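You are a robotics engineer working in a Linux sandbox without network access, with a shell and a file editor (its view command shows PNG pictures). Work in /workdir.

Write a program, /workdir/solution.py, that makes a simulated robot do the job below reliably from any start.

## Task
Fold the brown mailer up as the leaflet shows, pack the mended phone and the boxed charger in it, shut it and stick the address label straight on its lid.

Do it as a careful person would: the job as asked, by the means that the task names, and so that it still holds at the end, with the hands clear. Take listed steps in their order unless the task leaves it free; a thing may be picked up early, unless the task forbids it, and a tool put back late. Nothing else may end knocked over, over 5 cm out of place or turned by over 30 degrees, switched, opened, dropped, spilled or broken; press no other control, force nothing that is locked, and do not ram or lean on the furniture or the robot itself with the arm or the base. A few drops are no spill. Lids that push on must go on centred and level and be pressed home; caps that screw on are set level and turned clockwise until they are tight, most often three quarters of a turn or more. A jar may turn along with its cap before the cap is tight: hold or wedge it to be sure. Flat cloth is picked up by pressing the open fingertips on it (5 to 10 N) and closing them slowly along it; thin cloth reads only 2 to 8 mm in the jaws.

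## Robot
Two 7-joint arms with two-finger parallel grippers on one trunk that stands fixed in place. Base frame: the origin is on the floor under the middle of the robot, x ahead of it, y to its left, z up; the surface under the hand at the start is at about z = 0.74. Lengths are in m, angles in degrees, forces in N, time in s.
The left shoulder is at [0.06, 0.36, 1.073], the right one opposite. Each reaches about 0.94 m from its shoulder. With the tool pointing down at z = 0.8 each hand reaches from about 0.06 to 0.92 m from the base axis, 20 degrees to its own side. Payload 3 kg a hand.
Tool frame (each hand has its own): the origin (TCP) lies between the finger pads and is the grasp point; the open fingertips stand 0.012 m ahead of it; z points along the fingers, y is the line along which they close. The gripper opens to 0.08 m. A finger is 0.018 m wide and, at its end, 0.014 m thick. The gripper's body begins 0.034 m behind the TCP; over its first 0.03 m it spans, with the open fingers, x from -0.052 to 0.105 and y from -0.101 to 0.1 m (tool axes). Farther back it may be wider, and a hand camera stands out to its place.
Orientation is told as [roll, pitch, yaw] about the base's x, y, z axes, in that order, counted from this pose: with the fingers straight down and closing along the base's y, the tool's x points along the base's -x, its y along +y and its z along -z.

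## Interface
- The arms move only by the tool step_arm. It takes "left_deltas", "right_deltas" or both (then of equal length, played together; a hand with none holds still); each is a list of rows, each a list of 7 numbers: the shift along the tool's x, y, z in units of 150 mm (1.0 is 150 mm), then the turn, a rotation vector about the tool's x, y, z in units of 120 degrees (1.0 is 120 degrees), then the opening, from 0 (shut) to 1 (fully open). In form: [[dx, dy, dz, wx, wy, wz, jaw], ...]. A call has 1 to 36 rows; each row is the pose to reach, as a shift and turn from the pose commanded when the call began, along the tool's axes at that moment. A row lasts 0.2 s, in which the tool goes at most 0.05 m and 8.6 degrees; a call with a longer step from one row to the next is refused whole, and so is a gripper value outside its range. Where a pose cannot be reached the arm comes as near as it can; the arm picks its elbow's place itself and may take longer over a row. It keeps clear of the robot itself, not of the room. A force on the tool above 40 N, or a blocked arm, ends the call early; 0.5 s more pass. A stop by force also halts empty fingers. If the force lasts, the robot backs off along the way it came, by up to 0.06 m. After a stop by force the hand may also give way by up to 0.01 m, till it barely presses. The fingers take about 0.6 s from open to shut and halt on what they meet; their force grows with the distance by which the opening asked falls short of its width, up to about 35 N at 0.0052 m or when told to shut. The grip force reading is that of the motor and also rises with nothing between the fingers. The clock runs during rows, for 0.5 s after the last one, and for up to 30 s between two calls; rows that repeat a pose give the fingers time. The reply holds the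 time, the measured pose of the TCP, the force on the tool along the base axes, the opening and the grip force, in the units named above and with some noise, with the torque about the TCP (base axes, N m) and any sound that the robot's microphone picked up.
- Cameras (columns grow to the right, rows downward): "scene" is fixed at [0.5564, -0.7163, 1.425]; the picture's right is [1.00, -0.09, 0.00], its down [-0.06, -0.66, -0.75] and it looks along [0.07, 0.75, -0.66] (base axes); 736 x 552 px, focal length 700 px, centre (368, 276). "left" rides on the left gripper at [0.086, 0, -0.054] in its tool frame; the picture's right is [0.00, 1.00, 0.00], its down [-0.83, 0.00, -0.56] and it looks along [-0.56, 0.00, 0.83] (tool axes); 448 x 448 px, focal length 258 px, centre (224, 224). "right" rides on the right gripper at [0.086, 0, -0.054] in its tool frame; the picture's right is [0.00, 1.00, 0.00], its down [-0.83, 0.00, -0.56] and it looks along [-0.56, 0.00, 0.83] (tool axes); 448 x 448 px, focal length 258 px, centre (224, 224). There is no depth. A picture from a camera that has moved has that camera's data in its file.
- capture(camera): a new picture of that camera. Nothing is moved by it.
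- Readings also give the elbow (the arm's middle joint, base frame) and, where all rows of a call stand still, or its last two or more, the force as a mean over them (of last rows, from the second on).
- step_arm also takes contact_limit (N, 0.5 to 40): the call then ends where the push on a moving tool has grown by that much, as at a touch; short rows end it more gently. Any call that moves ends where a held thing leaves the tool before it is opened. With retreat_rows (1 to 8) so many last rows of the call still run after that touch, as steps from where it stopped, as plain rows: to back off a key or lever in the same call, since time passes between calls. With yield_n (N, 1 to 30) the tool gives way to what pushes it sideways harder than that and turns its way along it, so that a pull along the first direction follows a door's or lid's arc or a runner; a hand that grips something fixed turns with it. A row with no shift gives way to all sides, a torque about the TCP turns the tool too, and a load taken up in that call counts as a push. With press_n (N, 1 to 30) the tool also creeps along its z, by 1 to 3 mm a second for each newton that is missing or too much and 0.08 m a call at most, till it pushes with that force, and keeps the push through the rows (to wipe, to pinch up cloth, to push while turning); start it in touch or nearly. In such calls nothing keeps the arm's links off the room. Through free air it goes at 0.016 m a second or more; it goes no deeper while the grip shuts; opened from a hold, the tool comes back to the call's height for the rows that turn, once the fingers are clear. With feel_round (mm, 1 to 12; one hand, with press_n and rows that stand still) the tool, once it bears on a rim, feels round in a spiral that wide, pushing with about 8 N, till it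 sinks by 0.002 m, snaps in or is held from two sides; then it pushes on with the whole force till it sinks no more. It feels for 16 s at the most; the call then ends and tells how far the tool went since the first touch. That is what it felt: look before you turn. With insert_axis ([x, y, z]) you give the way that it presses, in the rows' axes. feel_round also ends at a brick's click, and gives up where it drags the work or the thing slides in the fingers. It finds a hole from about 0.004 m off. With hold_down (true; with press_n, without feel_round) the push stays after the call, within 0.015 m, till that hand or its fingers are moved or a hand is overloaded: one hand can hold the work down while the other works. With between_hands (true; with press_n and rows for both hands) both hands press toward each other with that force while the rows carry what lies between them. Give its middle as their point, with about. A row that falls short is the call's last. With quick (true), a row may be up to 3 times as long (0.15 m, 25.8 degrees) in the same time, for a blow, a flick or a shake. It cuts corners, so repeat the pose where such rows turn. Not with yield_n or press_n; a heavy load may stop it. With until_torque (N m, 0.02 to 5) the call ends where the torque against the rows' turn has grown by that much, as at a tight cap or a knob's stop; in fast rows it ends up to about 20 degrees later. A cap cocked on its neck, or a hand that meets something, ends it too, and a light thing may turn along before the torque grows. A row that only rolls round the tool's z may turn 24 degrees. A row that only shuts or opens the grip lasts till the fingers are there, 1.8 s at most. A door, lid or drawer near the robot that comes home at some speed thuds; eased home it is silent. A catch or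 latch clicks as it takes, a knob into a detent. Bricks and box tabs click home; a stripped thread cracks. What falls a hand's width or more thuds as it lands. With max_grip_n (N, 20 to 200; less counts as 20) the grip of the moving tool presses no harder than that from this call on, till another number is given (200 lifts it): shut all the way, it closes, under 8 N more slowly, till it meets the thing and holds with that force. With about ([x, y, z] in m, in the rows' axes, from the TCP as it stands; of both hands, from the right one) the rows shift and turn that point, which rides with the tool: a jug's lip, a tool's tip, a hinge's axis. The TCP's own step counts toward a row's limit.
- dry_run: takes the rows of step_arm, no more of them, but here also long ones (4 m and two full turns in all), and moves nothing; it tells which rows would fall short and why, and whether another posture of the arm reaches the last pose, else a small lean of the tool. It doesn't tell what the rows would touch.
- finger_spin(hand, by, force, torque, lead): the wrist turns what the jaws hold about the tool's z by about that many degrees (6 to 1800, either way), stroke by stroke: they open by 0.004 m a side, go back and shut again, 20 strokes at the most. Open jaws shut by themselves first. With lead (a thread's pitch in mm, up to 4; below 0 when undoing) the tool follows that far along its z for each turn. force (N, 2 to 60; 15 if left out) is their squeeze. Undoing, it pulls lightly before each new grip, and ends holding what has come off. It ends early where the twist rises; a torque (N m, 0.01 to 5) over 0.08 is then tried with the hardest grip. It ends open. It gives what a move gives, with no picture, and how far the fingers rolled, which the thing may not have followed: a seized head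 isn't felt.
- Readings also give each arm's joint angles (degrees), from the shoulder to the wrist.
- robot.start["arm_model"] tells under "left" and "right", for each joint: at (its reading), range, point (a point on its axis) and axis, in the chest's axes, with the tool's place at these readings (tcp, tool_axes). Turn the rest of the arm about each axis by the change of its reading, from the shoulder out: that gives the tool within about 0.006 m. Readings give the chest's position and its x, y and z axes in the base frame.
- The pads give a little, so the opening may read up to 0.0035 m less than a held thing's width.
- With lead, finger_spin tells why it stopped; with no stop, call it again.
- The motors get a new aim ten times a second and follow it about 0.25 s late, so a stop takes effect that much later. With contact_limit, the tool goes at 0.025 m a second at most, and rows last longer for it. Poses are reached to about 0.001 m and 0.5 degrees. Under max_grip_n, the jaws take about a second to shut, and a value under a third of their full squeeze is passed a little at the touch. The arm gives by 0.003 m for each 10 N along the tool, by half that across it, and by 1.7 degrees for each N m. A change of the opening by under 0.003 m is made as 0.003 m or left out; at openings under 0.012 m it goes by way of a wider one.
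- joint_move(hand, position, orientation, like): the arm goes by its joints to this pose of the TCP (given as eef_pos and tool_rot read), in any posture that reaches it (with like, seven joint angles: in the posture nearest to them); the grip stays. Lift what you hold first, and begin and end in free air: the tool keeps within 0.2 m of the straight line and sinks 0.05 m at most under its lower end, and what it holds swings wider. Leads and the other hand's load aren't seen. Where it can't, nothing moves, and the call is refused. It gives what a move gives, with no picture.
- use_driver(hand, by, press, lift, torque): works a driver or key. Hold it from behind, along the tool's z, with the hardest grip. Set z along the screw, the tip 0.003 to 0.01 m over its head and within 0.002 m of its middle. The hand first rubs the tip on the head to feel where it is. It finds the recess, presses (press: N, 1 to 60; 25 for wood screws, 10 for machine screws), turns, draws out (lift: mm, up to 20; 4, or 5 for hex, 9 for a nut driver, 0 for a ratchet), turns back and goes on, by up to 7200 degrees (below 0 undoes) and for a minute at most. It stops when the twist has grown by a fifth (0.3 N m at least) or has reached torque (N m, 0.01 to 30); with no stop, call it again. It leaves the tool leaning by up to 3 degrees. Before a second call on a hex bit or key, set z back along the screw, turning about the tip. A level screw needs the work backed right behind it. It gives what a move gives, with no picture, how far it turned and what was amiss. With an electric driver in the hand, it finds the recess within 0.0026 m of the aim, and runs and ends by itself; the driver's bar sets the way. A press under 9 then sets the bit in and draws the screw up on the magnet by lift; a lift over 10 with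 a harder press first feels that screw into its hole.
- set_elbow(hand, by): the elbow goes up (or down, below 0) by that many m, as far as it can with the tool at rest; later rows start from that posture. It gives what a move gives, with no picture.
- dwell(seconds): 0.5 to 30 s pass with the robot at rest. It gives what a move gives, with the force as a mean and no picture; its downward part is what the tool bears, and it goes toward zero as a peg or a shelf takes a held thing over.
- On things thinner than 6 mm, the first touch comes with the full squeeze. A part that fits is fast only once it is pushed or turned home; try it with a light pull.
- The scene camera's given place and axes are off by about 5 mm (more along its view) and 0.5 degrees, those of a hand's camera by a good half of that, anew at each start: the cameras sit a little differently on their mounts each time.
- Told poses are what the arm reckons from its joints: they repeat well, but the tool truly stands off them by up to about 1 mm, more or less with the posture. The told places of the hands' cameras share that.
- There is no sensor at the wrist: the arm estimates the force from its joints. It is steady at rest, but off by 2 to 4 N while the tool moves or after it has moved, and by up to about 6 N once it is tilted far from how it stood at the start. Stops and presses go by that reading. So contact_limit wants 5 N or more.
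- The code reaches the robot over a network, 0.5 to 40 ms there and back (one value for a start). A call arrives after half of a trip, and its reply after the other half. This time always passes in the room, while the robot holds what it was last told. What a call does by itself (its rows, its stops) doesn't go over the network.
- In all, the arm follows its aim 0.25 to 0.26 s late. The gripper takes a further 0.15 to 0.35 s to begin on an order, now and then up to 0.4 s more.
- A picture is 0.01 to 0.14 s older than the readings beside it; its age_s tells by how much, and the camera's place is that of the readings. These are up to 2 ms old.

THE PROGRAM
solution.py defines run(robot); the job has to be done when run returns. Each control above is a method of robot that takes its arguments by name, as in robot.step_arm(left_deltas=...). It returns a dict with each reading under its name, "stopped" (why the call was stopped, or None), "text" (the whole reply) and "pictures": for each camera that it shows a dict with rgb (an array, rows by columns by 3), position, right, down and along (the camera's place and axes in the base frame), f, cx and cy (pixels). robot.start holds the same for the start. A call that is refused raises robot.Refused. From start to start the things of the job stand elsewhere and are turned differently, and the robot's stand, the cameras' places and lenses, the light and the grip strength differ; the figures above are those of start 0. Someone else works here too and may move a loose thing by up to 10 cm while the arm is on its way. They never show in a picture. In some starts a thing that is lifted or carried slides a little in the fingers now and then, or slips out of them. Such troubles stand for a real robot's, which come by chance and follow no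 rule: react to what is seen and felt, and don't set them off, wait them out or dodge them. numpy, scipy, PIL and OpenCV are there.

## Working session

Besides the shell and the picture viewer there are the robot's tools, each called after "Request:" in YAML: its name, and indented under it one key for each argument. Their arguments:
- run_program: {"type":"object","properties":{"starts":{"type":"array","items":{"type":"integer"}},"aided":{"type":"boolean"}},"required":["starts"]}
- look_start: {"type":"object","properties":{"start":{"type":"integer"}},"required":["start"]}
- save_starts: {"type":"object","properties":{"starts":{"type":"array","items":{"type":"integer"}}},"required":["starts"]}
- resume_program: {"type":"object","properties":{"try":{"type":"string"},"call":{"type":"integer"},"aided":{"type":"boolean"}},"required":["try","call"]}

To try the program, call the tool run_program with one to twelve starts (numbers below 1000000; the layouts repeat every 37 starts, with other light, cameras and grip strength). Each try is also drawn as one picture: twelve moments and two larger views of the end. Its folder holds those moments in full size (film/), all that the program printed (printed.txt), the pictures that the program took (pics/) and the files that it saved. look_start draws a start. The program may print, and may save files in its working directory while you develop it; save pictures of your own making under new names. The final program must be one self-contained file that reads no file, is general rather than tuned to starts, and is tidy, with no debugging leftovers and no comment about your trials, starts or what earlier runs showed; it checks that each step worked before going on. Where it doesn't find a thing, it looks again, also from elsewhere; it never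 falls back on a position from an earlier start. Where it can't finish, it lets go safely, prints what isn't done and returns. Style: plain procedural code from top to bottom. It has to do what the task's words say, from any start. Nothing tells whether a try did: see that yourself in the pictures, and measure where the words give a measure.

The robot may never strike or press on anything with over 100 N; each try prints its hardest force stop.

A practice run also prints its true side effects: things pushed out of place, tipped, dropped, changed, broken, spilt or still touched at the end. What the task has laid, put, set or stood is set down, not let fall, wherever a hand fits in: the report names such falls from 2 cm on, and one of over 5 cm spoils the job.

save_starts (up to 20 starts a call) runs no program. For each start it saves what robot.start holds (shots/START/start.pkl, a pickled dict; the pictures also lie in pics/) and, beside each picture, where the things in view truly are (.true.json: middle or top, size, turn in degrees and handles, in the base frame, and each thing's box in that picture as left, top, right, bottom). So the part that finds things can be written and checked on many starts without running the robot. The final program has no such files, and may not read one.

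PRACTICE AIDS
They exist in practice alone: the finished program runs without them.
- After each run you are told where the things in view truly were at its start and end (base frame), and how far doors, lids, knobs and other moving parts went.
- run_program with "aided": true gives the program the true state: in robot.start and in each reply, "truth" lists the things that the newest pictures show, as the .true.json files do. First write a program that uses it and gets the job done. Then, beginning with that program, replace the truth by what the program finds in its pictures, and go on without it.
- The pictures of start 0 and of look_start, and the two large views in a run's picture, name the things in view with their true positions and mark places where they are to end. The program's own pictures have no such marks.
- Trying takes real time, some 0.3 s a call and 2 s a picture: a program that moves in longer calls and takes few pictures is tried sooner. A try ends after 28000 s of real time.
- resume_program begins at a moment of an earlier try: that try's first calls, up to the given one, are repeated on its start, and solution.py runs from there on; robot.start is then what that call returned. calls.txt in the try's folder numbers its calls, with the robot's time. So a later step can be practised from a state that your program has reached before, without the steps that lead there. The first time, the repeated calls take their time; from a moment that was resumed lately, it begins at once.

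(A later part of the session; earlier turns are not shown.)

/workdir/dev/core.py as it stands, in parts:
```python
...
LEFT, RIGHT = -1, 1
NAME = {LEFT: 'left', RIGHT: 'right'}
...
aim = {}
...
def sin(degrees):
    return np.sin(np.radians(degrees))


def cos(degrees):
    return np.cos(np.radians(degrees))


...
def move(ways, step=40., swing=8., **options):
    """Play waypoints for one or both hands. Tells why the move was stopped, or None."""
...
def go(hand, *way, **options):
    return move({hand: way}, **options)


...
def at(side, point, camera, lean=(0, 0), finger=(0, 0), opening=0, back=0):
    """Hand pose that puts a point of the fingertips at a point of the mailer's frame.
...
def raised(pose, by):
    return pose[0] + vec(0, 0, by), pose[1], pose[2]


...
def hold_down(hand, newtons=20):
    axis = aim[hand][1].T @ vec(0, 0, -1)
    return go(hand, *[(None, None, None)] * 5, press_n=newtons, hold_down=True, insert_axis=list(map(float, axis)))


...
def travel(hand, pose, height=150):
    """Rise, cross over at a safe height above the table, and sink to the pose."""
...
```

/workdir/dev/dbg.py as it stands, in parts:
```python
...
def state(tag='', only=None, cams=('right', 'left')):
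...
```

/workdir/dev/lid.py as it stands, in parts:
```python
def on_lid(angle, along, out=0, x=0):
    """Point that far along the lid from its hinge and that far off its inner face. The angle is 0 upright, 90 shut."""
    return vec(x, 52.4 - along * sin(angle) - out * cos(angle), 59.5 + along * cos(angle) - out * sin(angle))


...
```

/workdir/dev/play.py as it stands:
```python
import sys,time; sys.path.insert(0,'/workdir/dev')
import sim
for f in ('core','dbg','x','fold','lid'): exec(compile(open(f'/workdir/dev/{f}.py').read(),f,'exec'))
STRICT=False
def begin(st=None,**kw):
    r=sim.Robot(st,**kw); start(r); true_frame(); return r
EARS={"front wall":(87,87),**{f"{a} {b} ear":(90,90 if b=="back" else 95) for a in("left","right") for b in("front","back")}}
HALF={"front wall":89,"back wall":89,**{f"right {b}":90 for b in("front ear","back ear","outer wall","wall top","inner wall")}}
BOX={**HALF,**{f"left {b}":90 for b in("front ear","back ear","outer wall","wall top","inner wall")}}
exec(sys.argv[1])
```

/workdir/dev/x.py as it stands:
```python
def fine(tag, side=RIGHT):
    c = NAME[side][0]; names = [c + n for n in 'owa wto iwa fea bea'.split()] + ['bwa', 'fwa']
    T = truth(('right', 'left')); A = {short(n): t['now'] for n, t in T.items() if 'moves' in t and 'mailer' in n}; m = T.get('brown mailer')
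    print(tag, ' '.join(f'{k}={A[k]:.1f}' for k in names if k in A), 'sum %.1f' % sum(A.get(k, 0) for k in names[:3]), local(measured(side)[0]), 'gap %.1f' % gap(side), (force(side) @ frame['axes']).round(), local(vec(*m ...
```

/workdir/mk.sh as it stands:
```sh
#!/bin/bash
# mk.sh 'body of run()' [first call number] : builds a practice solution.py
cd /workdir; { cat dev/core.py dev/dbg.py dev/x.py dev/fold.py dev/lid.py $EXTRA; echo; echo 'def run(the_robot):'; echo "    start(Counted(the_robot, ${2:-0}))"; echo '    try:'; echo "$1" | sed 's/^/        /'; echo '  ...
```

```bash
cd /workdir
cat >> dev/lid.py <<'E'


def guide_wings_in():
    def beside(side, angle, x=78.5):
        crease = on_lid(angle, 99.7)
        z = min(112, crease[2] - 44)
        y = 52.4 - (z - 59.5) * sin(angle) / cos(angle) - 30 / cos(angle)
        return at(side, (x, y, z), 0, (np.interp(angle, (6, 24), (22, 0)), 0), (-9, 0))
    for side in NAME:
        travel(side, beside(side, 6, 135), 230)
    move({side: [beside(side, 6, 108), beside(side, 6)] for side in NAME}, step=8)
    state('in', 'li ll rl tf')
    move({side: [beside(side, a) for a in range(8, 25, 2)] for side in NAME})
    state('24', 'li ll rl tf')
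    move({side: [beside(side, a) for a in range(27, 43, 3)] for side in NAME})
    state('42', 'li ll rl tf')
    move({side: [*[beside(side, a) for a in range(45, 58, 3)], *[beside(side, 57, 83)] * 12] for side in NAME})
    state('57', 'li ll rl tf')
    move({side: [raised(beside(side, 57, 84), 60), raised(beside(side, 57, 150), 110)] for side in NAME}, step=12)
    state('rest', 'li ll rl tf')


def tuck_in(side):
    def on_top(angle):
        return on_lid(angle, 68, -1.5, 20)
    def clamp(angle, tuck):
        rear = on_top(angle)
        front = on_lid(angle, 99.7 + 30 * cos(tuck) + 1.5 * sin(tuck), 30 * sin(tuck) - 1.5 * cos(tuck), 20)
        span = rear - front
        return holding(rear, np.degrees(np.arctan2(span[2], span[1])), np.linalg.norm(span))
    def holding(rear, lean, opening):
        return at(side, rear, 0, (lean, -90), (0, -opening / 2), opening)
    travel(side, raised(holding(on_top(25), 0, 80), 10), 230)
    go(side, *[holding(on_top(a), 0, 80) for a in range(25, 51, 5)])
    state('50', 'li ll rl tf')
    go(side, *[clamp(50, t) for t in range(55, 116, 5)], *[(None, None, None)] * 3)
    state('115', 'li ll rl tf')
    go(side, *[clamp(a, 115) for a in range(52, 65, 2)])
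    state('64', 'li ll rl tf')
    go(side, *[holding(on_top(a), lean, o) for a, lean, o in np.linspace((64, 28, 40), (72, 8, 80), 10)])
    state('72', 'li ll rl tf')
    go(side, *[holding(on_top(a), 8, 80) for a in range(74, 87, 3)])
    state('86', 'li ll rl tf')
    hold_down(side, 20)
    state('pressed', 'li ll rl tf')
    go(side, raised(aim[side], 60), step=10)
    state('rest', 'li ll rl tf')
E
python3 dev/play.py "
r=begin('packed'); r.view.update(az=-25,el=10,c=(0,0,110),w=400)
go(LEFT,raised(aim[LEFT],10)); r.frames=[]; guide_wings_in(); r.save('guided'); tuck_in(RIGHT); r.sheet(12,4)" | sed 's/liwa=90//;s/base.bch=[0-9]*//;s/bch.mph=[0-9]*//' | cut -c1-230
```

```text
in:  llwi=96 li=7 rlwi=96 tfl=70 | d=(0,0,1) dyaw=0 tilt=0 |    | L.pad+/llwi=3 L.pad-/llwi=1 L.pad-/lwto=27 R.pad+/rlwi=1 R.pad-/rlwi=3 
24:  llwi=91 li=24 rlwi=91 tfl=69 | d=(0,-1,4) dyaw=0 tilt=2 | L[-18  -1   3] R[18 -1  3]   | L.body/lid=18 L.body/tfl=25 L.mount+/llwi=22 L.pad+/llwi=2 L.pad-/llwi=1 R.body/lid=18 R.body/tfl=20 R.mount-/rlwi=23 R.pad-/rlwi=3  
42:  llwi=91 li=53 rlwi=91 tfl=70 | d=(0,2,12) dyaw=0 tilt=12 | L[-18  -1   2] R[19 -1  1]   | L.body/tfl=4 L.mount+/llwi=23 R.body/tfl=4 R.mount-/rlwi=25  
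57:  llwi=88 li=58 rlwi=88 tfl=70 | d=(-0,26,1) dyaw=0 tilt=0 |    | L.mount+/llwi=25 L.pad-/lwto=5 R.mount-/rlwi=25 R.pad+/rwto=7   liwa/llwi=1
rest:  llwi=88 li=58 rlwi=88 tfl=70 | d=(-0,26,1) dyaw=0 tilt=0 |    | 
50:  llwi=88 li=61 rlwi=87 tfl=70 | d=(-0,26,2) dyaw=0 tilt=0 |    | R.pad-/lid=1   riwa/rlwi=1
115:  llwi=88 li=61 rlwi=88 tfl=70 | d=(-0,26,1) dyaw=0 tilt=0 |    | R.pad-/lid=2   liwa/llwi=1 riwa/rlwi=1
64:  llwi=87 li=72 rlwi=88 tfl=70 | d=(-0,26,1) dyaw=0 tilt=0 |    | R.pad-/lid=2   liwa/llwi=1 riwa/rlwi=1
72:  llwi=87 li=78 rlwi=87 tfl=70 | d=(-0,26,1) dyaw=0 tilt=0 |    | R.pad-/lid=2  liwa/llwi=1 riwa/rlwi=1
86:  llwi=88 li=87 rlwi=88 tfl=42 | d=(-0,26,1) dyaw=0 tilt=0 | R[0 0 5]   | R.pad-/lid=7  fwa/tfl=5 liwa/llwi=1 riwa/rlwi=1
pressed:  llwi=88 li=95 rlwi=88 tfl=-62 | d=(-0,26,1) dyaw=0 tilt=0 | R[ 0  2 14]   | R.body/tfl=4 R.pad-/lid=14  fwa/tfl=13 liwa/llwi=1 riwa/rlwi=1
rest:  llwi=88 li=84 rlwi=87 tfl=-29 | d=(-0,26,1) dyaw=0 tilt=0 |    | R.pad-/lid=12   fwa/tfl=13 liwa/llwi=1 riwa/rlwi=1
```

View /workdir/view/a.png

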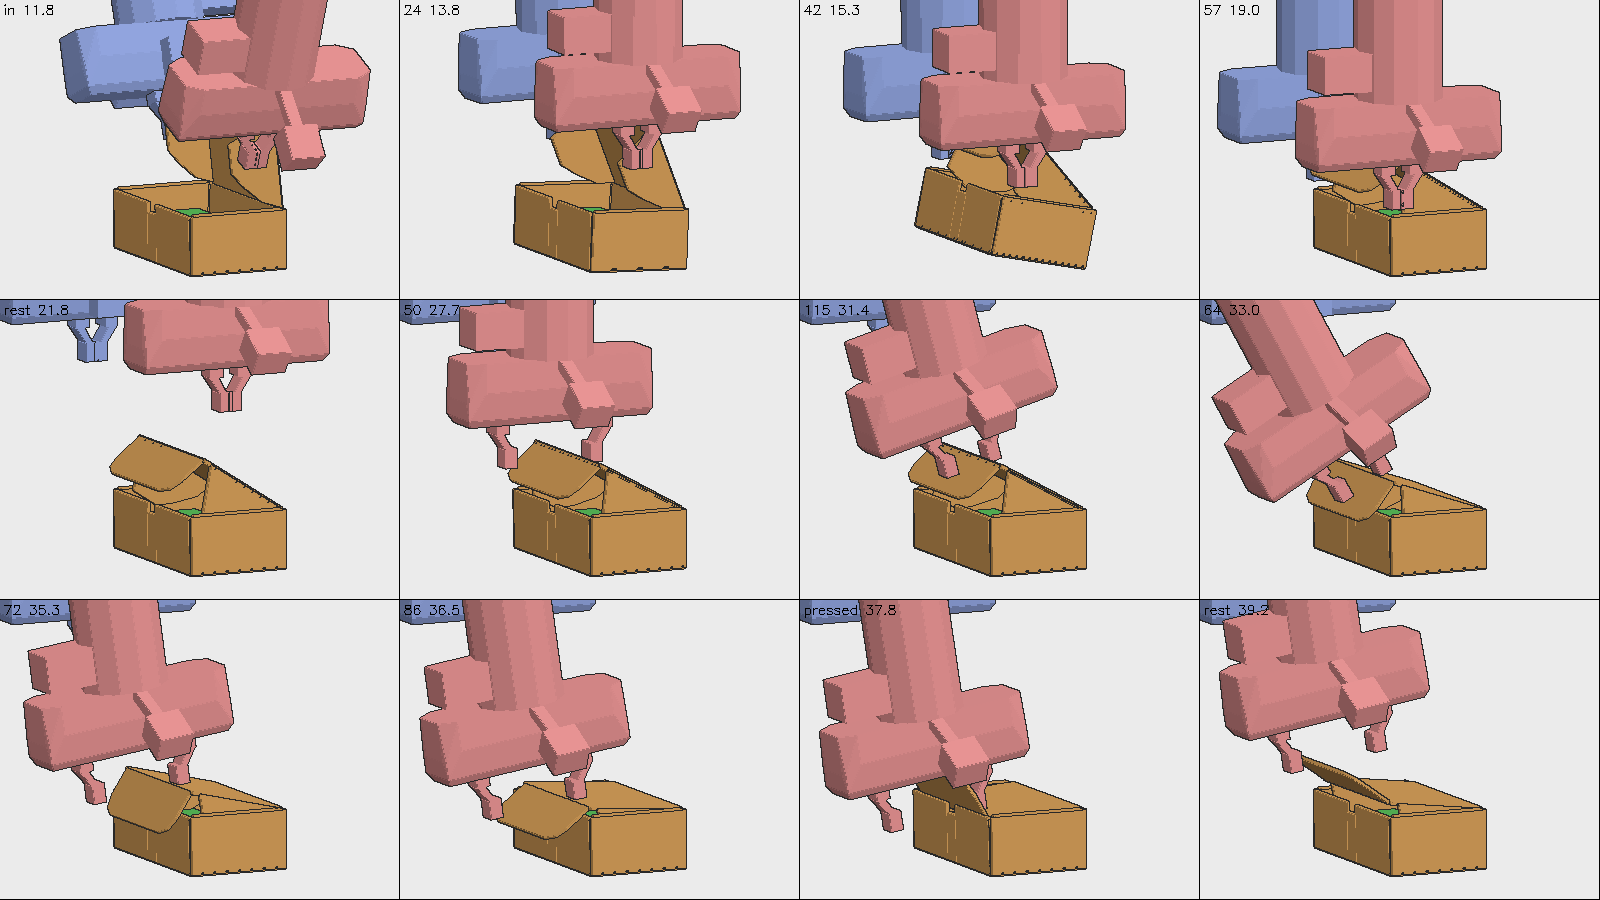

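```bash
cd /workdir && python3 - <<'E'
s=open('dev/lid.py').read()
s=s.replace("def beside(side, angle, x=78.5):","def beside(side, angle, x=77.5):")
s=s.replace("return at(side, (x, y, z), 0, (np.interp(angle, (6, 24), (22, 0)), 0), (-9, 0))","return at(side, (x, y, z), -7, (np.interp(angle, (6, 24), (22, 11)), -7), (-9, 0))")
s=s.replace("crease[2] - 44)","crease[2] - 46)").replace("range(45, 58, 3)","range(45, 55, 3)").replace("beside(side, 57, 83)","beside(side, 54, 84)").replace("beside(side, 57, 84)","beside(side, 54, 86)").replace("beside(side, 57, 150)","beside(side, 54, 150)")
s=s.replace("""range(74, 87, 3)])
    state('86', 'li ll rl tf')
    hold_down(side, 20)
    state('pressed', 'li ll rl tf')
""","""range(74, 87, 3)])
    state('86', 'li ll rl tf')
    go(side, *[holding(on_top(a), 8, 80) for a in range(87, 92)], *[(None, None, None)] * 8)
    state('pressed', 'li ll rl tf')
""")
open('dev/lid.py','w').write(s)
E
python3 dev/play.py "
r=begin('packed'); r.view.update(az=-25,el=10,c=(0,0,110),w=400)
go(LEFT,raised(aim[LEFT],10)); r.frames=[]; guide_wings_in(); r.save('guided'); r.view.update(az=0,el=0,c=(0,-20,90),w=300); tuck_in(RIGHT); r.sheet(12,4)" | sed 's/liwa=90//;s/base.bch=[0-9]*//;s/bch.mph=[0-9]*//' | cut -c1-230
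```

```text
in:  llwi=96 li=8 rlwi=96 tfl=70 | d=(0,0,1) dyaw=0 tilt=0 |    | L.pad-/llwi=1 L.pad-/lwto=27 R.pad+/rlwi=1 
24:  llwi=93 li=18 rlwi=93 tfl=68 | d=(0,-0,3) dyaw=0 tilt=2 | L[-17   1   0] R[16  0  0]   | L.body/lid=6 L.body/tfl=9 L.pad-/llwi=1 R.body/lid=5 R.body/tfl=10 R.pad+/rlwi=2 
42:  llwi=92 li=47 rlwi=92 tfl=70 | d=(0,1,10) dyaw=0 tilt=10 | L[-14  -1   2] R[14 -1  2]   | L.body/lid=14 L.body/tfl=7 L.pad-/llwi=1 R.body/lid=13 R.body/tfl=8 R.pad+/rlwi=1 
57:  llwi=88 li=49 rlwi=88 tfl=70 | d=(0,12,1) dyaw=0 tilt=0 |    | L.body/lid=24 L.pad-/llwi=1 L.pad-/lwto=11 L.sensor/tfl=1 R.body/lid=18 R.pad+/rlwi=1 R.pad+/rwto=11 
rest:  llwi=88 li=48 rlwi=88 tfl=70 | d=(0,12,1) dyaw=0 tilt=0 |    | 
50:  llwi=88 li=56 rlwi=88 tfl=70 | d=(0,12,2) dyaw=0 tilt=0 |    | R.pad-/lid=2 
115:  llwi=88 li=57 rlwi=88 tfl=90 | d=(0,12,1) dyaw=0 tilt=0 |    | R.pad+/tfl=1 R.pad-/lid=2   riwa/rlwi=1
64:  llwi=87 li=68 rlwi=88 tfl=90 | d=(0,12,1) dyaw=0 tilt=0 |    | R.pad+/tfl=2  liwa/llwi=1
72:  llwi=87 li=75 rlwi=87 tfl=70 | d=(0,12,1) dyaw=0 tilt=0 |    | R.pad+/tfl=1 R.pad-/lid=2  riwa/rlwi=1
86:  llwi=88 li=86 rlwi=88 tfl=48 | d=(0,12,1) dyaw=0 tilt=0 | R[0 0 5]   | R.pad-/lid=6  fwa/tfl=3 riwa/rlwi=1
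pressed:  llwi=88 li=90 rlwi=88 tfl=2 | d=(0,12,1) dyaw=0 tilt=0 | R[0 0 7]   | R.pad-/lid=8  fwa/tfl=6 liwa/llwi=1
rest:  llwi=87 li=79 rlwi=87 tfl=17 | d=(0,12,1) dyaw=0 tilt=0 |    | R.pad-/lid=6  fwa/tfl=4 liwa/llwi=1 riwa/rlwi=1
```

```bash
cd /workdir && python3 - <<'E'
s=open('dev/lid.py').read()
old=s[s.index('def guide_wings_in'):s.index('def tuck_in')]
new='''def guide_wings_in():
    def beside(side, angle, x=77):
        z = np.interp(angle, (6, 20, 44), (112, 95, 73))
        y = 52.4 - (z - 59.5) * sin(angle) / cos(angle) - 28 / cos(angle)
        return at(side, (x, y, z), -7, (28, -7), (-9, 0))
    for side in NAME:
        travel(side, beside(side, 6, 135), 230)
    move({side: [beside(side, 6, 108), beside(side, 6)] for side in NAME}, step=8)
    state('in', 'li ll rl tf')
    move({side: [beside(side, a) for a in range(8, 25, 2)] for side in NAME})
    state('24', 'li ll rl tf')
    move({side: [beside(side, a) for a in [*range(26, 45, 2), *[44] * 12]] for side in NAME})
    state('44', 'li ll rl tf')
    move({side: [beside(side, 44, 86), raised(beside(side, 44, 92), 20), raised(beside(side, 44, 150), 110)] for side in NAME}, step=12)
    state('rest', 'li ll rl tf')


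'''
s=s.replace(old,new)
open('dev/lid.py','w').write(s)
E
python3 dev/play.py "
r=begin('packed'); r.view.update(az=-90,el=0,c=(0,0,110),w=400)
go(LEFT,raised(aim[LEFT],10)); r.frames=[]; guide_wings_in(); r.save('guided'); r.view.update(az=0,el=0,c=(0,-20,90),w=300); tuck_in(RIGHT); r.sheet(12,4)" | sed 's/liwa=90//;s/base.bch=[0-9]*//;s/bch.mph=[0-9]*//' | cut -c1-230
```

```text
in:  llwi=97 li=8 rlwi=97 tfl=70 | d=(0,0,1) dyaw=0 tilt=0 |    | L.pad+/llwi=3 L.pad-/llwi=1 L.pad-/lwto=27 R.pad+/rlwi=1 R.pad-/rlwi=3 
24:  llwi=97 li=26 rlwi=97 tfl=70 | d=(0,0,2) dyaw=0 tilt=1 | L[-2 -1  4] R[ 2 -1  3]   | L.pad+/llwi=2 L.pad-/llwi=2 L.sensor/lid=4 R.pad+/rlwi=2 R.pad-/rlwi=2 R.sensor/lid=4  
44:  llwi=94 li=49 rlwi=94 tfl=70 | d=(0,1,8) dyaw=0 tilt=8 | L[-8 -7 14] R[ 8 -6 14]   | L.pad-/llwi=1 L.pad-/lwto=7 L.sensor/lid=11 R.pad+/rlwi=1 R.pad+/rwto=7 R.sensor/lid=11 
rest:  llwi=85 li=31 rlwi=85 tfl=70 | d=(0,3,1) dyaw=-0 tilt=0 |    | L.pad-/llwi=1 L.pad-/lwto=7 L.sensor/lid=10 R.pad+/rlwi=1 R.pad+/rwto=7 R.sensor/lid=9   liwa/llwi=1 riwa/rlwi=1
50:  llwi=88 li=52 rlwi=88 tfl=70 | d=(0,3,1) dyaw=-0 tilt=0 |    | R.pad-/lid=2   liwa/llwi=2 riwa/rlwi=2
115:  llwi=88 li=54 rlwi=88 tfl=107 | d=(-0,3,1) dyaw=0 tilt=0 |    | R.pad+/tfl=3 R.pad-/lid=2  
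64:  llwi=88 li=66 rlwi=88 tfl=106 | d=(-0,4,1) dyaw=0 tilt=0 |    | R.pad+/tfl=2  
72:  llwi=87 li=73 rlwi=88 tfl=100 | d=(0,3,1) dyaw=-0 tilt=0 |    | R.pad+/tfl=2 R.pad-/lid=4   fwa/tfl=3
86:  llwi=87 li=86 rlwi=88 tfl=92 | d=(0,3,1) dyaw=-0 tilt=0 |    | R.pad-/lid=2  fwa/tfl=1 liwa/llwi=1
pressed:  llwi=88 li=91 rlwi=88 tfl=88 | d=(0,3,1) dyaw=-0 tilt=0 |    | R.pad-/lid=2  liwa/llwi=1 riwa/rlwi=1
rest:  llwi=88 li=91 rlwi=88 tfl=88 | d=(0,3,1) dyaw=-0 tilt=0 |    | 
```

View /workdir/view/a.png

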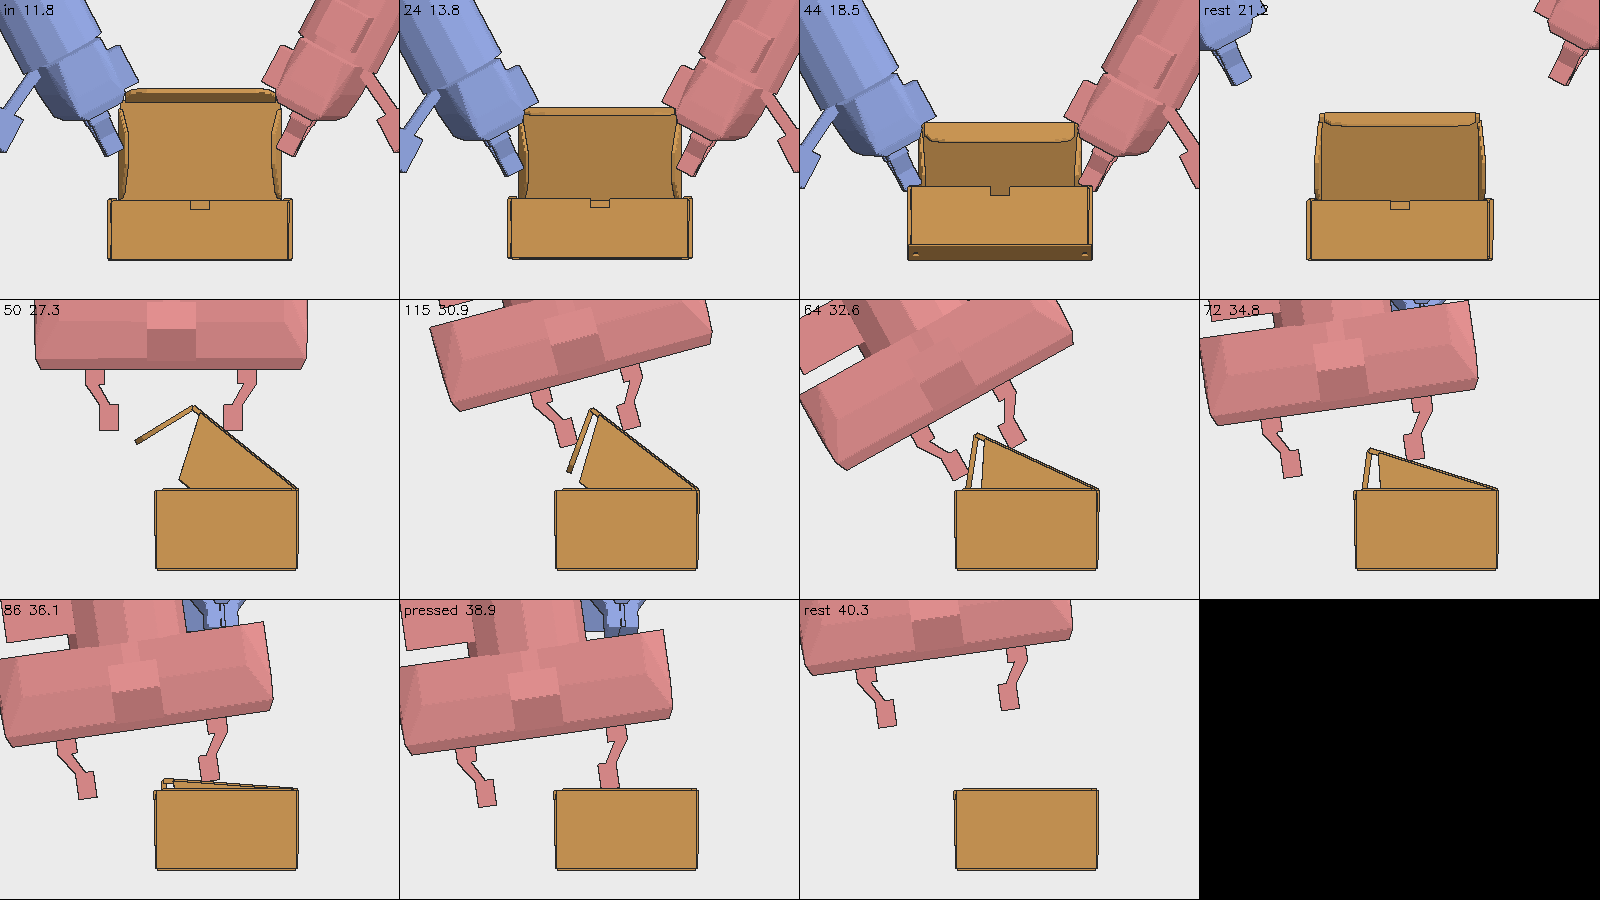

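```bash
cd /workdir && python3 - <<'E'
s=open('dev/lid.py').read()
old=s[s.index('def guide_wings_in'):s.index('def tuck_in')]
new='''def guide_wings_in():
    def both(*way, **options):
        move({side: [at(side, point, -7, (lean, -7), (-9, 0)) for *point, lean in way] for side in NAME}, **options)
    for side in NAME:
        travel(side, at(side, (135, 20, 112), -7, (28, -7), (-9, 0)), 230)
    both((108, 20, 112, 28), (77, 20, 112, 28), step=8)
    state('in', 'li ll rl tf')
    both((77, 10, 97, 28), step=3)
    state('20', 'li ll rl tf')
    both((77, -6, 89, 28), (77, -20, 77, 28), step=3)
    state('40', 'li ll rl tf')
    both((90, -26, 76, 12), (90, -36, 66, 12), *[(90, -36, 66, 12)] * 12, step=3)
    state('52', 'li ll rl tf')
    both((90, -26, 80, 12), (92, -10, 105, 12), (150, -10, 190, 12), step=12)
    state('rest', 'li ll rl tf')


'''
s=s.replace(old,new)
s=s.replace("range(55, 116, 5)","range(55, 121, 5)").replace("clamp(a, 115)","clamp(a, 120)")
open('dev/lid.py','w').write(s)
E
for e in "0,0" "2,3" "-2,-3"; do python3 dev/play.py "
r=begin('packed'); frame['origin']=world(($e,0))
go(LEFT,raised(aim[LEFT],10)); guide_wings_in(); true_frame(); frame['origin']=world(($e,0)); tuck_in(RIGHT)" | sed 's/liwa=90//;s/base.bch=[0-9]*//;s/bch.mph=[0-9]*//;s/[LR].pad..[lr]lwi=[0-3] //g;s/.iwa..lwi=.//g' | cut -c1-200; done
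```

```text
in:  llwi=97 li=8 rlwi=97 tfl=70 | d=(-0,0,1) dyaw=0 tilt=0 | L[-3 -1  1]   | L.pad-/lwto=27 
20:  llwi=98 li=23 rlwi=98 tfl=70 | d=(0,0,1) dyaw=0 tilt=0 |    |  
40:  llwi=95 li=43 rlwi=95 tfl=70 | d=(-0,-0,3) dyaw=0 tilt=2 |    | L.sensor/lid=3 R.sensor/lid=3  
52:  llwi=88 li=53 rlwi=88 tfl=70 | d=(0,0,1) dyaw=0 tilt=0 |    | L.sensor/lid=5 R.sensor/lid=3  
rest:  llwi=88 li=45 rlwi=88 tfl=70 | d=(0,0,1) dyaw=0 tilt=0 |    | 
50:  llwi=88 li=50 rlwi=88 tfl=70 | d=(0,-0,1) dyaw=0 tilt=0 |    | R.pad-/lid=2   
115:  llwi=88 li=53 rlwi=88 tfl=113 | d=(0,3,1) dyaw=0 tilt=0 |    | R.pad+/tfl=3 R.pad-/lid=2  
64:  llwi=88 li=66 rlwi=88 tfl=113 | d=(0,3,1) dyaw=0 tilt=0 |    | R.pad+/tfl=2 R.pad-/lid=1    
72:  llwi=87 li=73 rlwi=88 tfl=100 | d=(0,2,1) dyaw=0 tilt=0 |    | R.pad+/tfl=2 R.pad-/lid=5   fwa/tfl=3
86:  llwi=88 li=86 rlwi=88 tfl=92 | d=(0,2,1) dyaw=0 tilt=0 |    | R.pad-/lid=2  fwa/tfl=1  
pressed:  llwi=88 li=91 rlwi=88 tfl=88 | d=(0,2,1) dyaw=0 tilt=0 |    | R.pad-/lid=2  fwa/tfl=1 
rest:  llwi=88 li=91 rlwi=88 tfl=88 | d=(0,2,1) dyaw=0 tilt=0 |    | 
in:  llwi=98 li=8 rlwi=98 tfl=70 | d=(-0,-3,1) dyaw=0 tilt=0 | L[-4  0  1] R[ 4 -1  1]   | L.pad+/llwi=4 L.pad-/lwto=27 R.pad-/rlwi=4 
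20:  llwi=98 li=22 rlwi=98 tfl=70 | d=(-0,-3,2) dyaw=0 tilt=0 | L[-3 -1  2] R[ 3 -1  2]   | L.pad+/llwi=4 R.pad-/rlwi=4 
40:  llwi=97 li=42 rlwi=97 tfl=70 | d=(-0,-10,1) dyaw=-0 tilt=0 |    | L.sensor/lid=1  
52:  llwi=88 li=53 rlwi=88 tfl=70 | d=(0,-10,1) dyaw=-0 tilt=0 |    | L.sensor/lid=2 R.sensor/lid=2  
rest:  llwi=88 li=45 rlwi=88 tfl=70 | d=(0,-10,1) dyaw=-0 tilt=0 |    | 
50:  llwi=88 li=48 rlwi=88 tfl=70 | d=(-2,-3,1) dyaw=0 tilt=0 |    | R.pad-/lid=2 
115:  llwi=88 li=51 rlwi=88 tfl=118 | d=(-2,-0,2) dyaw=0 tilt=0 |    | R.pad+/tfl=4 R.pad-/lid=2  
64:  llwi=88 li=65 rlwi=88 tfl=118 | d=(-2,-0,1) dyaw=0 tilt=0 |    | R.pad+/tfl=3 R.pad-/lid=2 
72:  llwi=87 li=72 rlwi=88 tfl=100 | d=(-2,-0,1) dyaw=-0 tilt=0 |    | R.pad+/tfl=2 R.pad-/lid=7   fwa/tfl=9
86:  llwi=88 li=86 rlwi=88 tfl=93 | d=(-2,-0,1) dyaw=-0 tilt=0 |    | R.pad-/lid=2  fwa/tfl=2 
pressed:  llwi=88 li=91 rlwi=88 tfl=88 | d=(-2,-0,1) dyaw=-0 tilt=0 |    | R.pad-/lid=2  fwa/tfl=1 
rest:  llwi=88 li=91 rlwi=88 tfl=88 | d=(-2,-0,1) dyaw=-0 tilt=0 |    | 
in:  llwi=96 li=8 rlwi=98 tfl=70 | d=(1,3,1) dyaw=0 tilt=0 | R[3 0 1]   | L.pad-/lwto=27  
20:  llwi=97 li=22 rlwi=98 tfl=70 | d=(1,3,1) dyaw=0 tilt=0 |    | 
40:  llwi=94 li=43 rlwi=95 tfl=70 | d=(0,3,3) dyaw=0 tilt=2 |    | L.sensor/lid=3 R.sensor/lid=3  
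52:  llwi=88 li=53 rlwi=88 tfl=70 | d=(0,3,1) dyaw=0 tilt=0 |    | L.sensor/lid=4 R.sensor/lid=5  
rest:  llwi=88 li=45 rlwi=88 tfl=70 | d=(0,3,1) dyaw=0 tilt=0 |    | 
50:  llwi=88 li=52 rlwi=88 tfl=70 | d=(2,3,1) dyaw=0 tilt=0 |    | R.pad-/lid=2 
115:  llwi=88 li=54 rlwi=88 tfl=110 | d=(2,5,1) dyaw=0 tilt=0 |    | R.pad+/tfl=3 R.pad-/lid=2  
64:  llwi=88 li=67 rlwi=87 tfl=109 | d=(2,5,2) dyaw=0 tilt=0 |    | R.pad+/tfl=2 R.pad-/lid=1   
72:  llwi=87 li=73 rlwi=88 tfl=100 | d=(2,5,1) dyaw=0 tilt=0 |    | R.pad+/tfl=2 R.pad-/lid=6   fwa/tfl=5 
86:  llwi=88 li=86 rlwi=88 tfl=92 | d=(2,5,1) dyaw=0 tilt=0 |    | R.pad-/lid=2  fwa/tfl=1  
pressed:  llwi=88 li=91 rlwi=88 tfl=88 | d=(2,5,1) dyaw=0 tilt=0 |    | R.pad-/lid=2   
rest:  llwi=88 li=91 rlwi=88 tfl=88 | d=(2,5,1) dyaw=0 tilt=0 |    | 
```

```bash
cd /workdir && tail -2 runs/048_start2/calls.txt | cut -c1-100; ./mk.sh "true_frame()
go(LEFT,raised(aim[LEFT],10)); guide_wings_in(); mark('guided'); true_frame(); tuck_in(RIGHT); mark('shut')
stand_clear(RIGHT); robot.dwell(seconds=20); fine('later'); state('later','li ll rl tf')" 538
```

```text
537 628.6 s capture
538 628.6 s capture
```

Request:
resume_program:
  try: "048_start2"
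  call: 538
  aided: true

```text
start 2: the program ran to its end; ended at 706 s after 56 calls; force stops 0; side effects: none; picture: runs/049_start2/film.png
truly, at the start (base frame, m): brown mailer middle [0.515, -0.114, 0.741], turned -87.0 degrees; mended phone middle [0.464, 0.164, 0.748], turned -140.0 degrees; brown mailer inside top [0.519, -0.114, 0.743], turned -87.0 degrees; boxed charger middle [0.675, 0.098, 0.749], turned -34.0 degrees; address label middle [0.684, -0.37, 0.815], turned -94.0 degrees; brown mailer right inner wall middle [0.524, -0.298, 0.741], turned to -0.0 degrees (shut 90.0, open 0.0); brown mailer right wall top middle [0.522, -0.266, 0.741], turned to -0.0 degrees (shut 90.0, open 0.0); brown mailer right outer wall middle [0.521, -0.234, 0.741], turned to -0.0 degrees (shut 90.0, open 0.0); label feeder middle [0.729, -0.374, 0.777], turned -94.0 degrees; brown mailer right back ear middle [0.599, -0.22, 0.741], turned to 0.0 degrees (shut 90.0, open 0.0); keypad middle [0.615, 0.37, 0.756], turned -90.0 degrees; brown mailer right front ear middle [0.441, -0.228, 0.741], turned to -0.0 degrees (shut 90.0, open 0.0); brown mailer right lid wing middle [0.68, -0.207, 0.741], turned to 0.0 degrees (shut 90.0, open 0.0); brown mailer left lid wing middle [0.67, -0.006, 0.741], turned to 0.0 degrees (shut 90.0, open 0.0); brown mailer left inner wall middle [0.507, 0.07, 0.741], turned to -0.0 degrees (shut 90.0, open 0.0); brown mailer left back ear middle [0.589, -0.001, 0.741], turned to 0.0 degrees (shut 90.0, open 0.0)
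truly, at the end (base frame, m): brown mailer middle [0.52, -0.137, 0.741], turned -90.0 degrees; mended phone middle [0.545, -0.136, 0.77], turned 180.0 degrees; brown mailer inside top [0.524, -0.137, 0.743], turned -90.0 degrees; boxed charger middle [0.524, -0.138, 0.752], turned 89.0 degrees; address label middle [0.684, -0.37, 0.815], turned -94.0 degrees; brown mailer left lid wing middle [0.561, -0.047, 0.852], turned to 58.7 degrees (shut 90.0, open 0.0); brown mailer left wall top middle [0.52, -0.049, 0.799], turned to 93.1 degrees (shut 90.0, open 0.0); brown mailer tuck flap middle [0.562, -0.137, 0.911], turned to 67.0 degrees (shut 90.0, open 0.0); brown mailer right lid wing middle [0.56, -0.228, 0.852], turned to 58.2 degrees (shut 90.0, open 0.0); brown mailer left outer wall middle [0.52, -0.046, 0.771], turned to 89.5 degrees (shut 90.0, open 0.0); brown mailer right wall top middle [0.519, -0.225, 0.799], turned to 92.1 degrees (shut 90.0, open 0.0); brown mailer lid middle [0.578, -0.137, 0.849], turned to -6.1 degrees (shut 90.0, open 0.0); brown mailer right front ear middle [0.49, -0.224, 0.769], turned to 89.4 degrees (shut 90.0, open 0.0); brown mailer right outer wall middle [0.519, -0.228, 0.771], turned to 89.5 degrees (shut 90.0, open 0.0); brown mailer right inner wall middle [0.519, -0.221, 0.771], turned to 87.2 degrees (shut 90.0, open 0.0); brown mailer right back ear middle [0.548, -0.225, 0.769], turned to 89.4 degrees (shut 90.0, open 0.0)
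truly, parts that move: brown mailer right inner wall turns from 90 (shut) to 0 (open) degrees: -0 at the start, -0 to 90.2 on the way, 87.2 at the end; brown mailer right wall top turns from 90 (shut) to 0 (open) degrees: -0 at the start, -0 to 92.8 on the way, 92.1 at the end; brown mailer right outer wall turns from 90 (shut) to 0 (open) degrees: -0 at the start, -0 to 89.5 on the way, 89.5 at the end; brown mailer right back ear turns from 90 (shut) to 0 (open) degrees: 0 at the start, 0 to 89.4 on the way, 89.4 at the end; brown mailer right front ear turns from 90 (shut) to 0 (open) degrees: -0 at the start, -0 to 89.4 on the way, 89.4 at the end; brown mailer right lid wing turns from 90 (shut) to 0 (open) degrees: 0 at the start, 0 to 99.6 on the way, 58.2 at the end; brown mailer left lid wing turns from 90 (shut) to 0 (open) degrees: 0 at the start, 0 to 98.3 on the way, 58.7 at the end; brown mailer left inner wall turns from 90 (shut) to 0 (open) degrees: -0 at the start, -0 to 91.4 on the way, 86.2 at the end
in: liwa=87 llwi=98 li=2 rlwi=99 tfl=69 | d=(1,-1,2) dyaw=0 tilt=0 | L[-4 -2  0] R[ 5  2 -1] sw 67 80  
20: liwa=87 llwi=98 li=16 rlwi=100 tfl=69 | d=(1,-1,1) dyaw=0 tilt=0 | L[-3 -4  2] sw 66 81  
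40: liwa=88 llwi=96 li=33 rlwi=97 tfl=69 | d=(0,-8,2) dyaw=0 tilt=0 | L[-4 -3  5] R[2 1 4] sw 64 81  
52: liwa=88 llwi=88 li=48 rlwi=88 tfl=69 | d=(0,-7,1) dyaw=1 tilt=0 | L[-1 -3  1] sw 58 71  
rest: liwa=88 llwi=61 li=5 rlwi=60 tfl=69 | d=(0,-7,1) dyaw=1 tilt=0 |  sw 55 70  
== guided @561
50: llwi=59 li=26 rlwi=58 tfl=144 | d=(0,1,9) dyaw=0 tilt=8 | R[-2 -2  8] sw 56 57  
115: llwi=59 li=4 rlwi=58 tfl=128 | d=(0,1,2) dyaw=0 tilt=1 |  sw 56 53  
64: llwi=59 li=6 rlwi=58 tfl=100 | d=(0,1,1) dyaw=0 tilt=0 |  sw 56 52  
72: liwa=86 llwi=59 li=3 tfl=136 | d=(0,2,4) dyaw=0 tilt=3 | R[-3  1  2] sw 56 54  
86: liwa=86 llwi=59 li=3 tfl=144 | d=(0,2,6) dyaw=0 tilt=5 |  sw 56 55  
pressed: liwa=86 llwi=59 li=-10 | d=(0,2,1) dyaw=0 tilt=0 |  sw 56 56  
rest: llwi=59 li=-13 rlwi=58 tfl=68 | d=(0,2,1) dyaw=0 tilt=0 |  sw 56 53  
== shut @586
later rowa=89.5 rwto=92.1 riwa=87.2 rfea=89.4 rbea=89.4 sum 268.8 [210.1 -59.9 181.9] gap 79.8 [-1.  0. -1.] [0. 2.]
later: llwi=59 li=-6 rlwi=58 tfl=67 | d=(0,2,1) dyaw=0 tilt=0 |  sw 56 68
```

```bash
cd /workdir
python3 - <<'E'
s=open('dev/lid.py').read()
s=s.replace("both((77, -6, 89, 28), (77, -20, 77, 28), step=3)","both((77, -4, 87, 28), (77, -15, 75, 28), step=3)")
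s=s.replace("both((90, -26, 76, 12), (90, -36, 66, 12), *[(90, -36, 66, 12)] * 12, step=3)","both((95, -23, 72, 10), (95, -32, 63, 10), step=3)")
s=s.replace("""    both((90, -26, 80, 12), (92, -10, 105, 12), (150, -10, 190, 12), step=12)
""","""    go(RIGHT, *[at(RIGHT, point, -7, (10, -7), (-9, 0)) for point in ((100, -32, 80), (150, -32, 160))], step=12)
""")
s=s.replace("return on_lid(angle, 68, -1.5, 20)","return on_lid(angle, 68, -1.5, 40)").replace("1.5 * cos(tuck), 20)","1.5 * cos(tuck), 40)")
s=s.replace("""    travel(side, raised(holding(on_top(25), 0, 80), 10), 230)
    go(side, *[holding(on_top(a), 0, 80) for a in range(25, 51, 5)])
    state('50', 'li ll rl tf')
    go(side, *[clamp(50, t) for t in range(55, 121, 5)], *[(None, None, None)] * 3)
    state('115', 'li ll rl tf')
    go(side, *[clamp(a, 120) for a in range(52, 65, 2)])
""","""    travel(side, raised(holding(on_top(52), 0, 80), 12), 190)
    go(side, holding(on_top(52), 0, 80), step=4)
    state('50', 'li ll rl tf')
    go(side, *[clamp(52, t) for t in range(55, 121, 5)], *[(None, None, None)] * 3)
    state('115', 'li ll rl tf')
    go(LEFT, *[at(LEFT, point, -7, (10, -7), (-9, 0)) for point in ((100, -32, 80), (170, -32, 160))], step=12)
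    state('alone', 'li ll rl tf')
    go(side, *[clamp(a, 120) for a in range(54, 65, 2)])
""")
open('dev/lid.py','w').write(s)
E
python3 dev/play.py "
r=begin('packed')
go(LEFT,raised(aim[LEFT],10)); guide_wings_in(); true_frame(); tuck_in(RIGHT)" | sed 's/liwa=90//;s/base.bch=[0-9]*//;s/bch.mph=[0-9]*//;s/[LR].pad..[lr]lwi=[0-3] //g;s/.iwa..lwi=.//g' | cut -c1-200
./mk.sh "true_frame()
go(LEFT,raised(aim[LEFT],10)); guide_wings_in(); mark('guided'); true_frame(); tuck_in(RIGHT); mark('shut')
stand_clear(RIGHT); robot.dwell(seconds=20); state('later','li ll rl tf')" 538
```

```text
in:  llwi=97 li=8 rlwi=97 tfl=70 | d=(-0,0,1) dyaw=0 tilt=0 | L[-3 -1  1]   | L.pad-/lwto=27 
20:  llwi=98 li=23 rlwi=98 tfl=70 | d=(0,0,1) dyaw=0 tilt=0 |    |  
40:  llwi=95 li=48 rlwi=95 tfl=70 | d=(0,0,5) dyaw=0 tilt=4 |    | L.sensor/lid=3 R.sensor/lid=3  
52:  llwi=88 li=55 rlwi=88 tfl=70 | d=(0,0,1) dyaw=0 tilt=0 |    | L.sensor/lid=3 R.sensor/lid=3   
rest:  llwi=88 li=55 rlwi=88 tfl=70 | d=(0,0,1) dyaw=0 tilt=0 |    | 
50:  llwi=88 li=55 rlwi=88 tfl=70 | d=(0,0,1) dyaw=0 tilt=0 |    | 
115:  llwi=88 li=57 rlwi=88 tfl=106 | d=(0,6,1) dyaw=2 tilt=0 |    | R.pad+/tfl=4 R.pad-/lid=1   
alone:  llwi=88 li=57 rlwi=88 tfl=106 | d=(0,6,1) dyaw=2 tilt=0 |    | R.pad+/tfl=2 
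64:  llwi=87 li=68 rlwi=87 tfl=103 | d=(-0,7,1) dyaw=2 tilt=0 |    | R.pad+/tfl=2 R.pad-/lid=1    
72:  llwi=87 li=74 rlwi=88 tfl=100 | d=(0,5,1) dyaw=1 tilt=0 |    | R.pad+/tfl=2 R.pad-/lid=6   fwa/tfl=9 
86:  llwi=88 li=87 rlwi=88 tfl=92 | d=(0,5,1) dyaw=1 tilt=0 |    | R.pad-/lid=2   fwa/tfl=2  
pressed:  llwi=88 li=91 rlwi=88 tfl=88 | d=(0,5,1) dyaw=1 tilt=0 |    | R.pad-/lid=2   
rest:  llwi=88 li=91 rlwi=88 tfl=88 | d=(0,5,1) dyaw=1 tilt=0 |    | 
```

Request:
resume_program:
  try: "048_start2"
  call: 538
  aided: true

```text
start 2: the program ran to its end; ended at 705 s after 57 calls; force stops 0; side effects: none; picture: runs/050_start2/film.png
truly, at the start (base frame, m): brown mailer middle [0.515, -0.114, 0.741], turned -87.0 degrees; mended phone middle [0.464, 0.164, 0.748], turned -140.0 degrees; brown mailer inside top [0.519, -0.114, 0.743], turned -87.0 degrees; boxed charger middle [0.675, 0.098, 0.749], turned -34.0 degrees; address label middle [0.684, -0.37, 0.815], turned -94.0 degrees; brown mailer right inner wall middle [0.524, -0.298, 0.741], turned to -0.0 degrees (shut 90.0, open 0.0); brown mailer right wall top middle [0.522, -0.266, 0.741], turned to -0.0 degrees (shut 90.0, open 0.0); brown mailer right outer wall middle [0.521, -0.234, 0.741], turned to -0.0 degrees (shut 90.0, open 0.0); label feeder middle [0.729, -0.374, 0.777], turned -94.0 degrees; brown mailer right back ear middle [0.599, -0.22, 0.741], turned to 0.0 degrees (shut 90.0, open 0.0); keypad middle [0.615, 0.37, 0.756], turned -90.0 degrees; brown mailer right front ear middle [0.441, -0.228, 0.741], turned to -0.0 degrees (shut 90.0, open 0.0); brown mailer right lid wing middle [0.68, -0.207, 0.741], turned to 0.0 degrees (shut 90.0, open 0.0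); brown mailer left lid wing middle [0.67, -0.006, 0.741], turned to 0.0 degrees (shut 90.0, open 0.0); brown mailer left inner wall middle [0.507, 0.07, 0.741], turned to -0.0 degrees (shut 90.0, open 0.0); brown mailer left back ear middle [0.589, -0.001, 0.741], turned to 0.0 degrees (shut 90.0, open 0.0)
truly, at the end (base frame, m): address label middle [0.684, -0.37, 0.815], turned -94.0 degrees; brown mailer left wall top middle [0.544, -0.051, 0.8], turned to 86.3 degrees (shut 90.0, open 0.0); brown mailer left outer wall middle [0.544, -0.047, 0.771], turned to 89.6 degrees (shut 90.0, open 0.0); brown mailer left lid wing middle [0.544, -0.058, 0.778], turned to 87.7 degrees (shut 90.0, open 0.0); brown mailer right wall top middle [0.537, -0.226, 0.8], turned to 83.3 degrees (shut 90.0, open 0.0); brown mailer right outer wall middle [0.537, -0.229, 0.771], turned to 89.6 degrees (shut 90.0, open 0.0); brown mailer right lid wing middle [0.538, -0.219, 0.778], turned to 87.7 degrees (shut 90.0, open 0.0); brown mailer right inner wall middle [0.537, -0.223, 0.772], turned to 97.1 degrees (shut 90.0, open 0.0); brown mailer lid middle [0.541, -0.138, 0.799], turned to 89.7 degrees (shut 90.0, open 0.0); brown mailer tuck flap middle [0.492, -0.136, 0.773], turned to 89.9 degrees (shut 90.0, open 0.0); brown mailer front wall middle [0.489, -0.136, 0.77], turned to 89.3 degrees (shut 90.0, open 0.0); brown mailer back wall middle [0.591, -0.141, 0.771], turned to 91.1 degrees (shut 90.0, open 0.0); label feeder middle [0.729, -0.374, 0.777], turned -94.0 degrees
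truly, parts that move: brown mailer right inner wall turns from 90 (shut) to 0 (open) degrees: -0 at the start, -0 to 97.1 on the way, 97.1 at the end; brown mailer right wall top turns from 90 (shut) to 0 (open) degrees: -0 at the start, -0 to 89.3 on the way, 83.3 at the end; brown mailer right outer wall turns from 90 (shut) to 0 (open) degrees: -0 at the start, -0 to 89.6 on the way, 89.6 at the end; brown mailer right back ear turns from 90 (shut) to 0 (open) degrees: 0 at the start, 0 to 0 on the way, 0 at the end; brown mailer right front ear turns from 90 (shut) to 0 (open) degrees: -0 at the start, -0 to 89.5 on the way, 89.5 at the end; brown mailer right lid wing turns from 90 (shut) to 0 (open) degrees: 0 at the start, 0 to 97.4 on the way, 87.7 at the end; brown mailer left lid wing turns from 90 (shut) to 0 (open) degrees: 0 at the start, 0 to 97.9 on the way, 87.7 at the end; brown mailer left inner wall turns from 90 (shut) to 0 (open) degrees: -0 at the start, -0 to 94.1 on the way, 94.1 at the end
in: liwa=87 llwi=98 li=3 rlwi=97 tfl=69 | d=(0,0,1) dyaw=0 tilt=0 | L[-3 -2  0] R[ 3  1 -1] sw 66 80  
20: liwa=88 llwi=96 li=11 rlwi=97 tfl=73 | d=(0,0,1) dyaw=0 tilt=0 | L[-3 -3  2] sw 66 81  
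40: liwa=88 llwi=93 li=36 rlwi=94 tfl=74 | d=(1,0,5) dyaw=0 tilt=4 | L[-3 -2  6] R[1 1 3] sw 64 81  
52: liwa=88 llwi=88 li=48 rlwi=88 tfl=74 | d=(1,13,1) dyaw=0 tilt=0 | L[ 0 -4  2] sw 57 70  
rest: liwa=88 llwi=88 li=48 rlwi=88 tfl=73 | d=(1,13,1) dyaw=0 tilt=0 | L[-1 -3  2] R[ 0  0 -3] sw 57 68  
== guided @561
50: llwi=88 li=51 rlwi=88 tfl=70 | d=(-1,-0,1) dyaw=-1 tilt=0 | R[-2  0  3] sw 57 59  
115: liwa=88 llwi=88 li=53 rlwi=88 tfl=109 | d=(-1,5,1) dyaw=0 tilt=0 | R[-3 -3  2] sw 57 54  
alone: llwi=88 li=53 rlwi=88 tfl=108 | d=(-1,6,1) dyaw=0 tilt=0 | R[-1 -3  3] sw 55 54  
64: llwi=88 li=65 rlwi=88 tfl=105 | d=(-1,8,1) dyaw=0 tilt=0 |  sw 55 53  
72: llwi=88 li=71 rlwi=88 tfl=103 | d=(-0,3,1) dyaw=-1 tilt=0 |  sw 55 56  
86: llwi=88 li=84 rlwi=88 tfl=95 | d=(-0,3,1) dyaw=-1 tilt=0 | R[-2 -1  4] sw 55 57  
pressed: liwa=94 llwi=88 li=90 rlwi=88 tfl=90 | d=(-0,3,1) dyaw=-1 tilt=0 | R[-1 -1  3] sw 55 57  
rest: liwa=94 llwi=88 li=90 rlwi=88 tfl=90 | d=(-0,3,1) dyaw=-1 tilt=0 | L[-1 -3  0] R[-1 -1 -3] sw 55 54  
== shut @589
later: llwi=88 li=90 rlwi=88 tfl=90 |  |  sw 55 68
```

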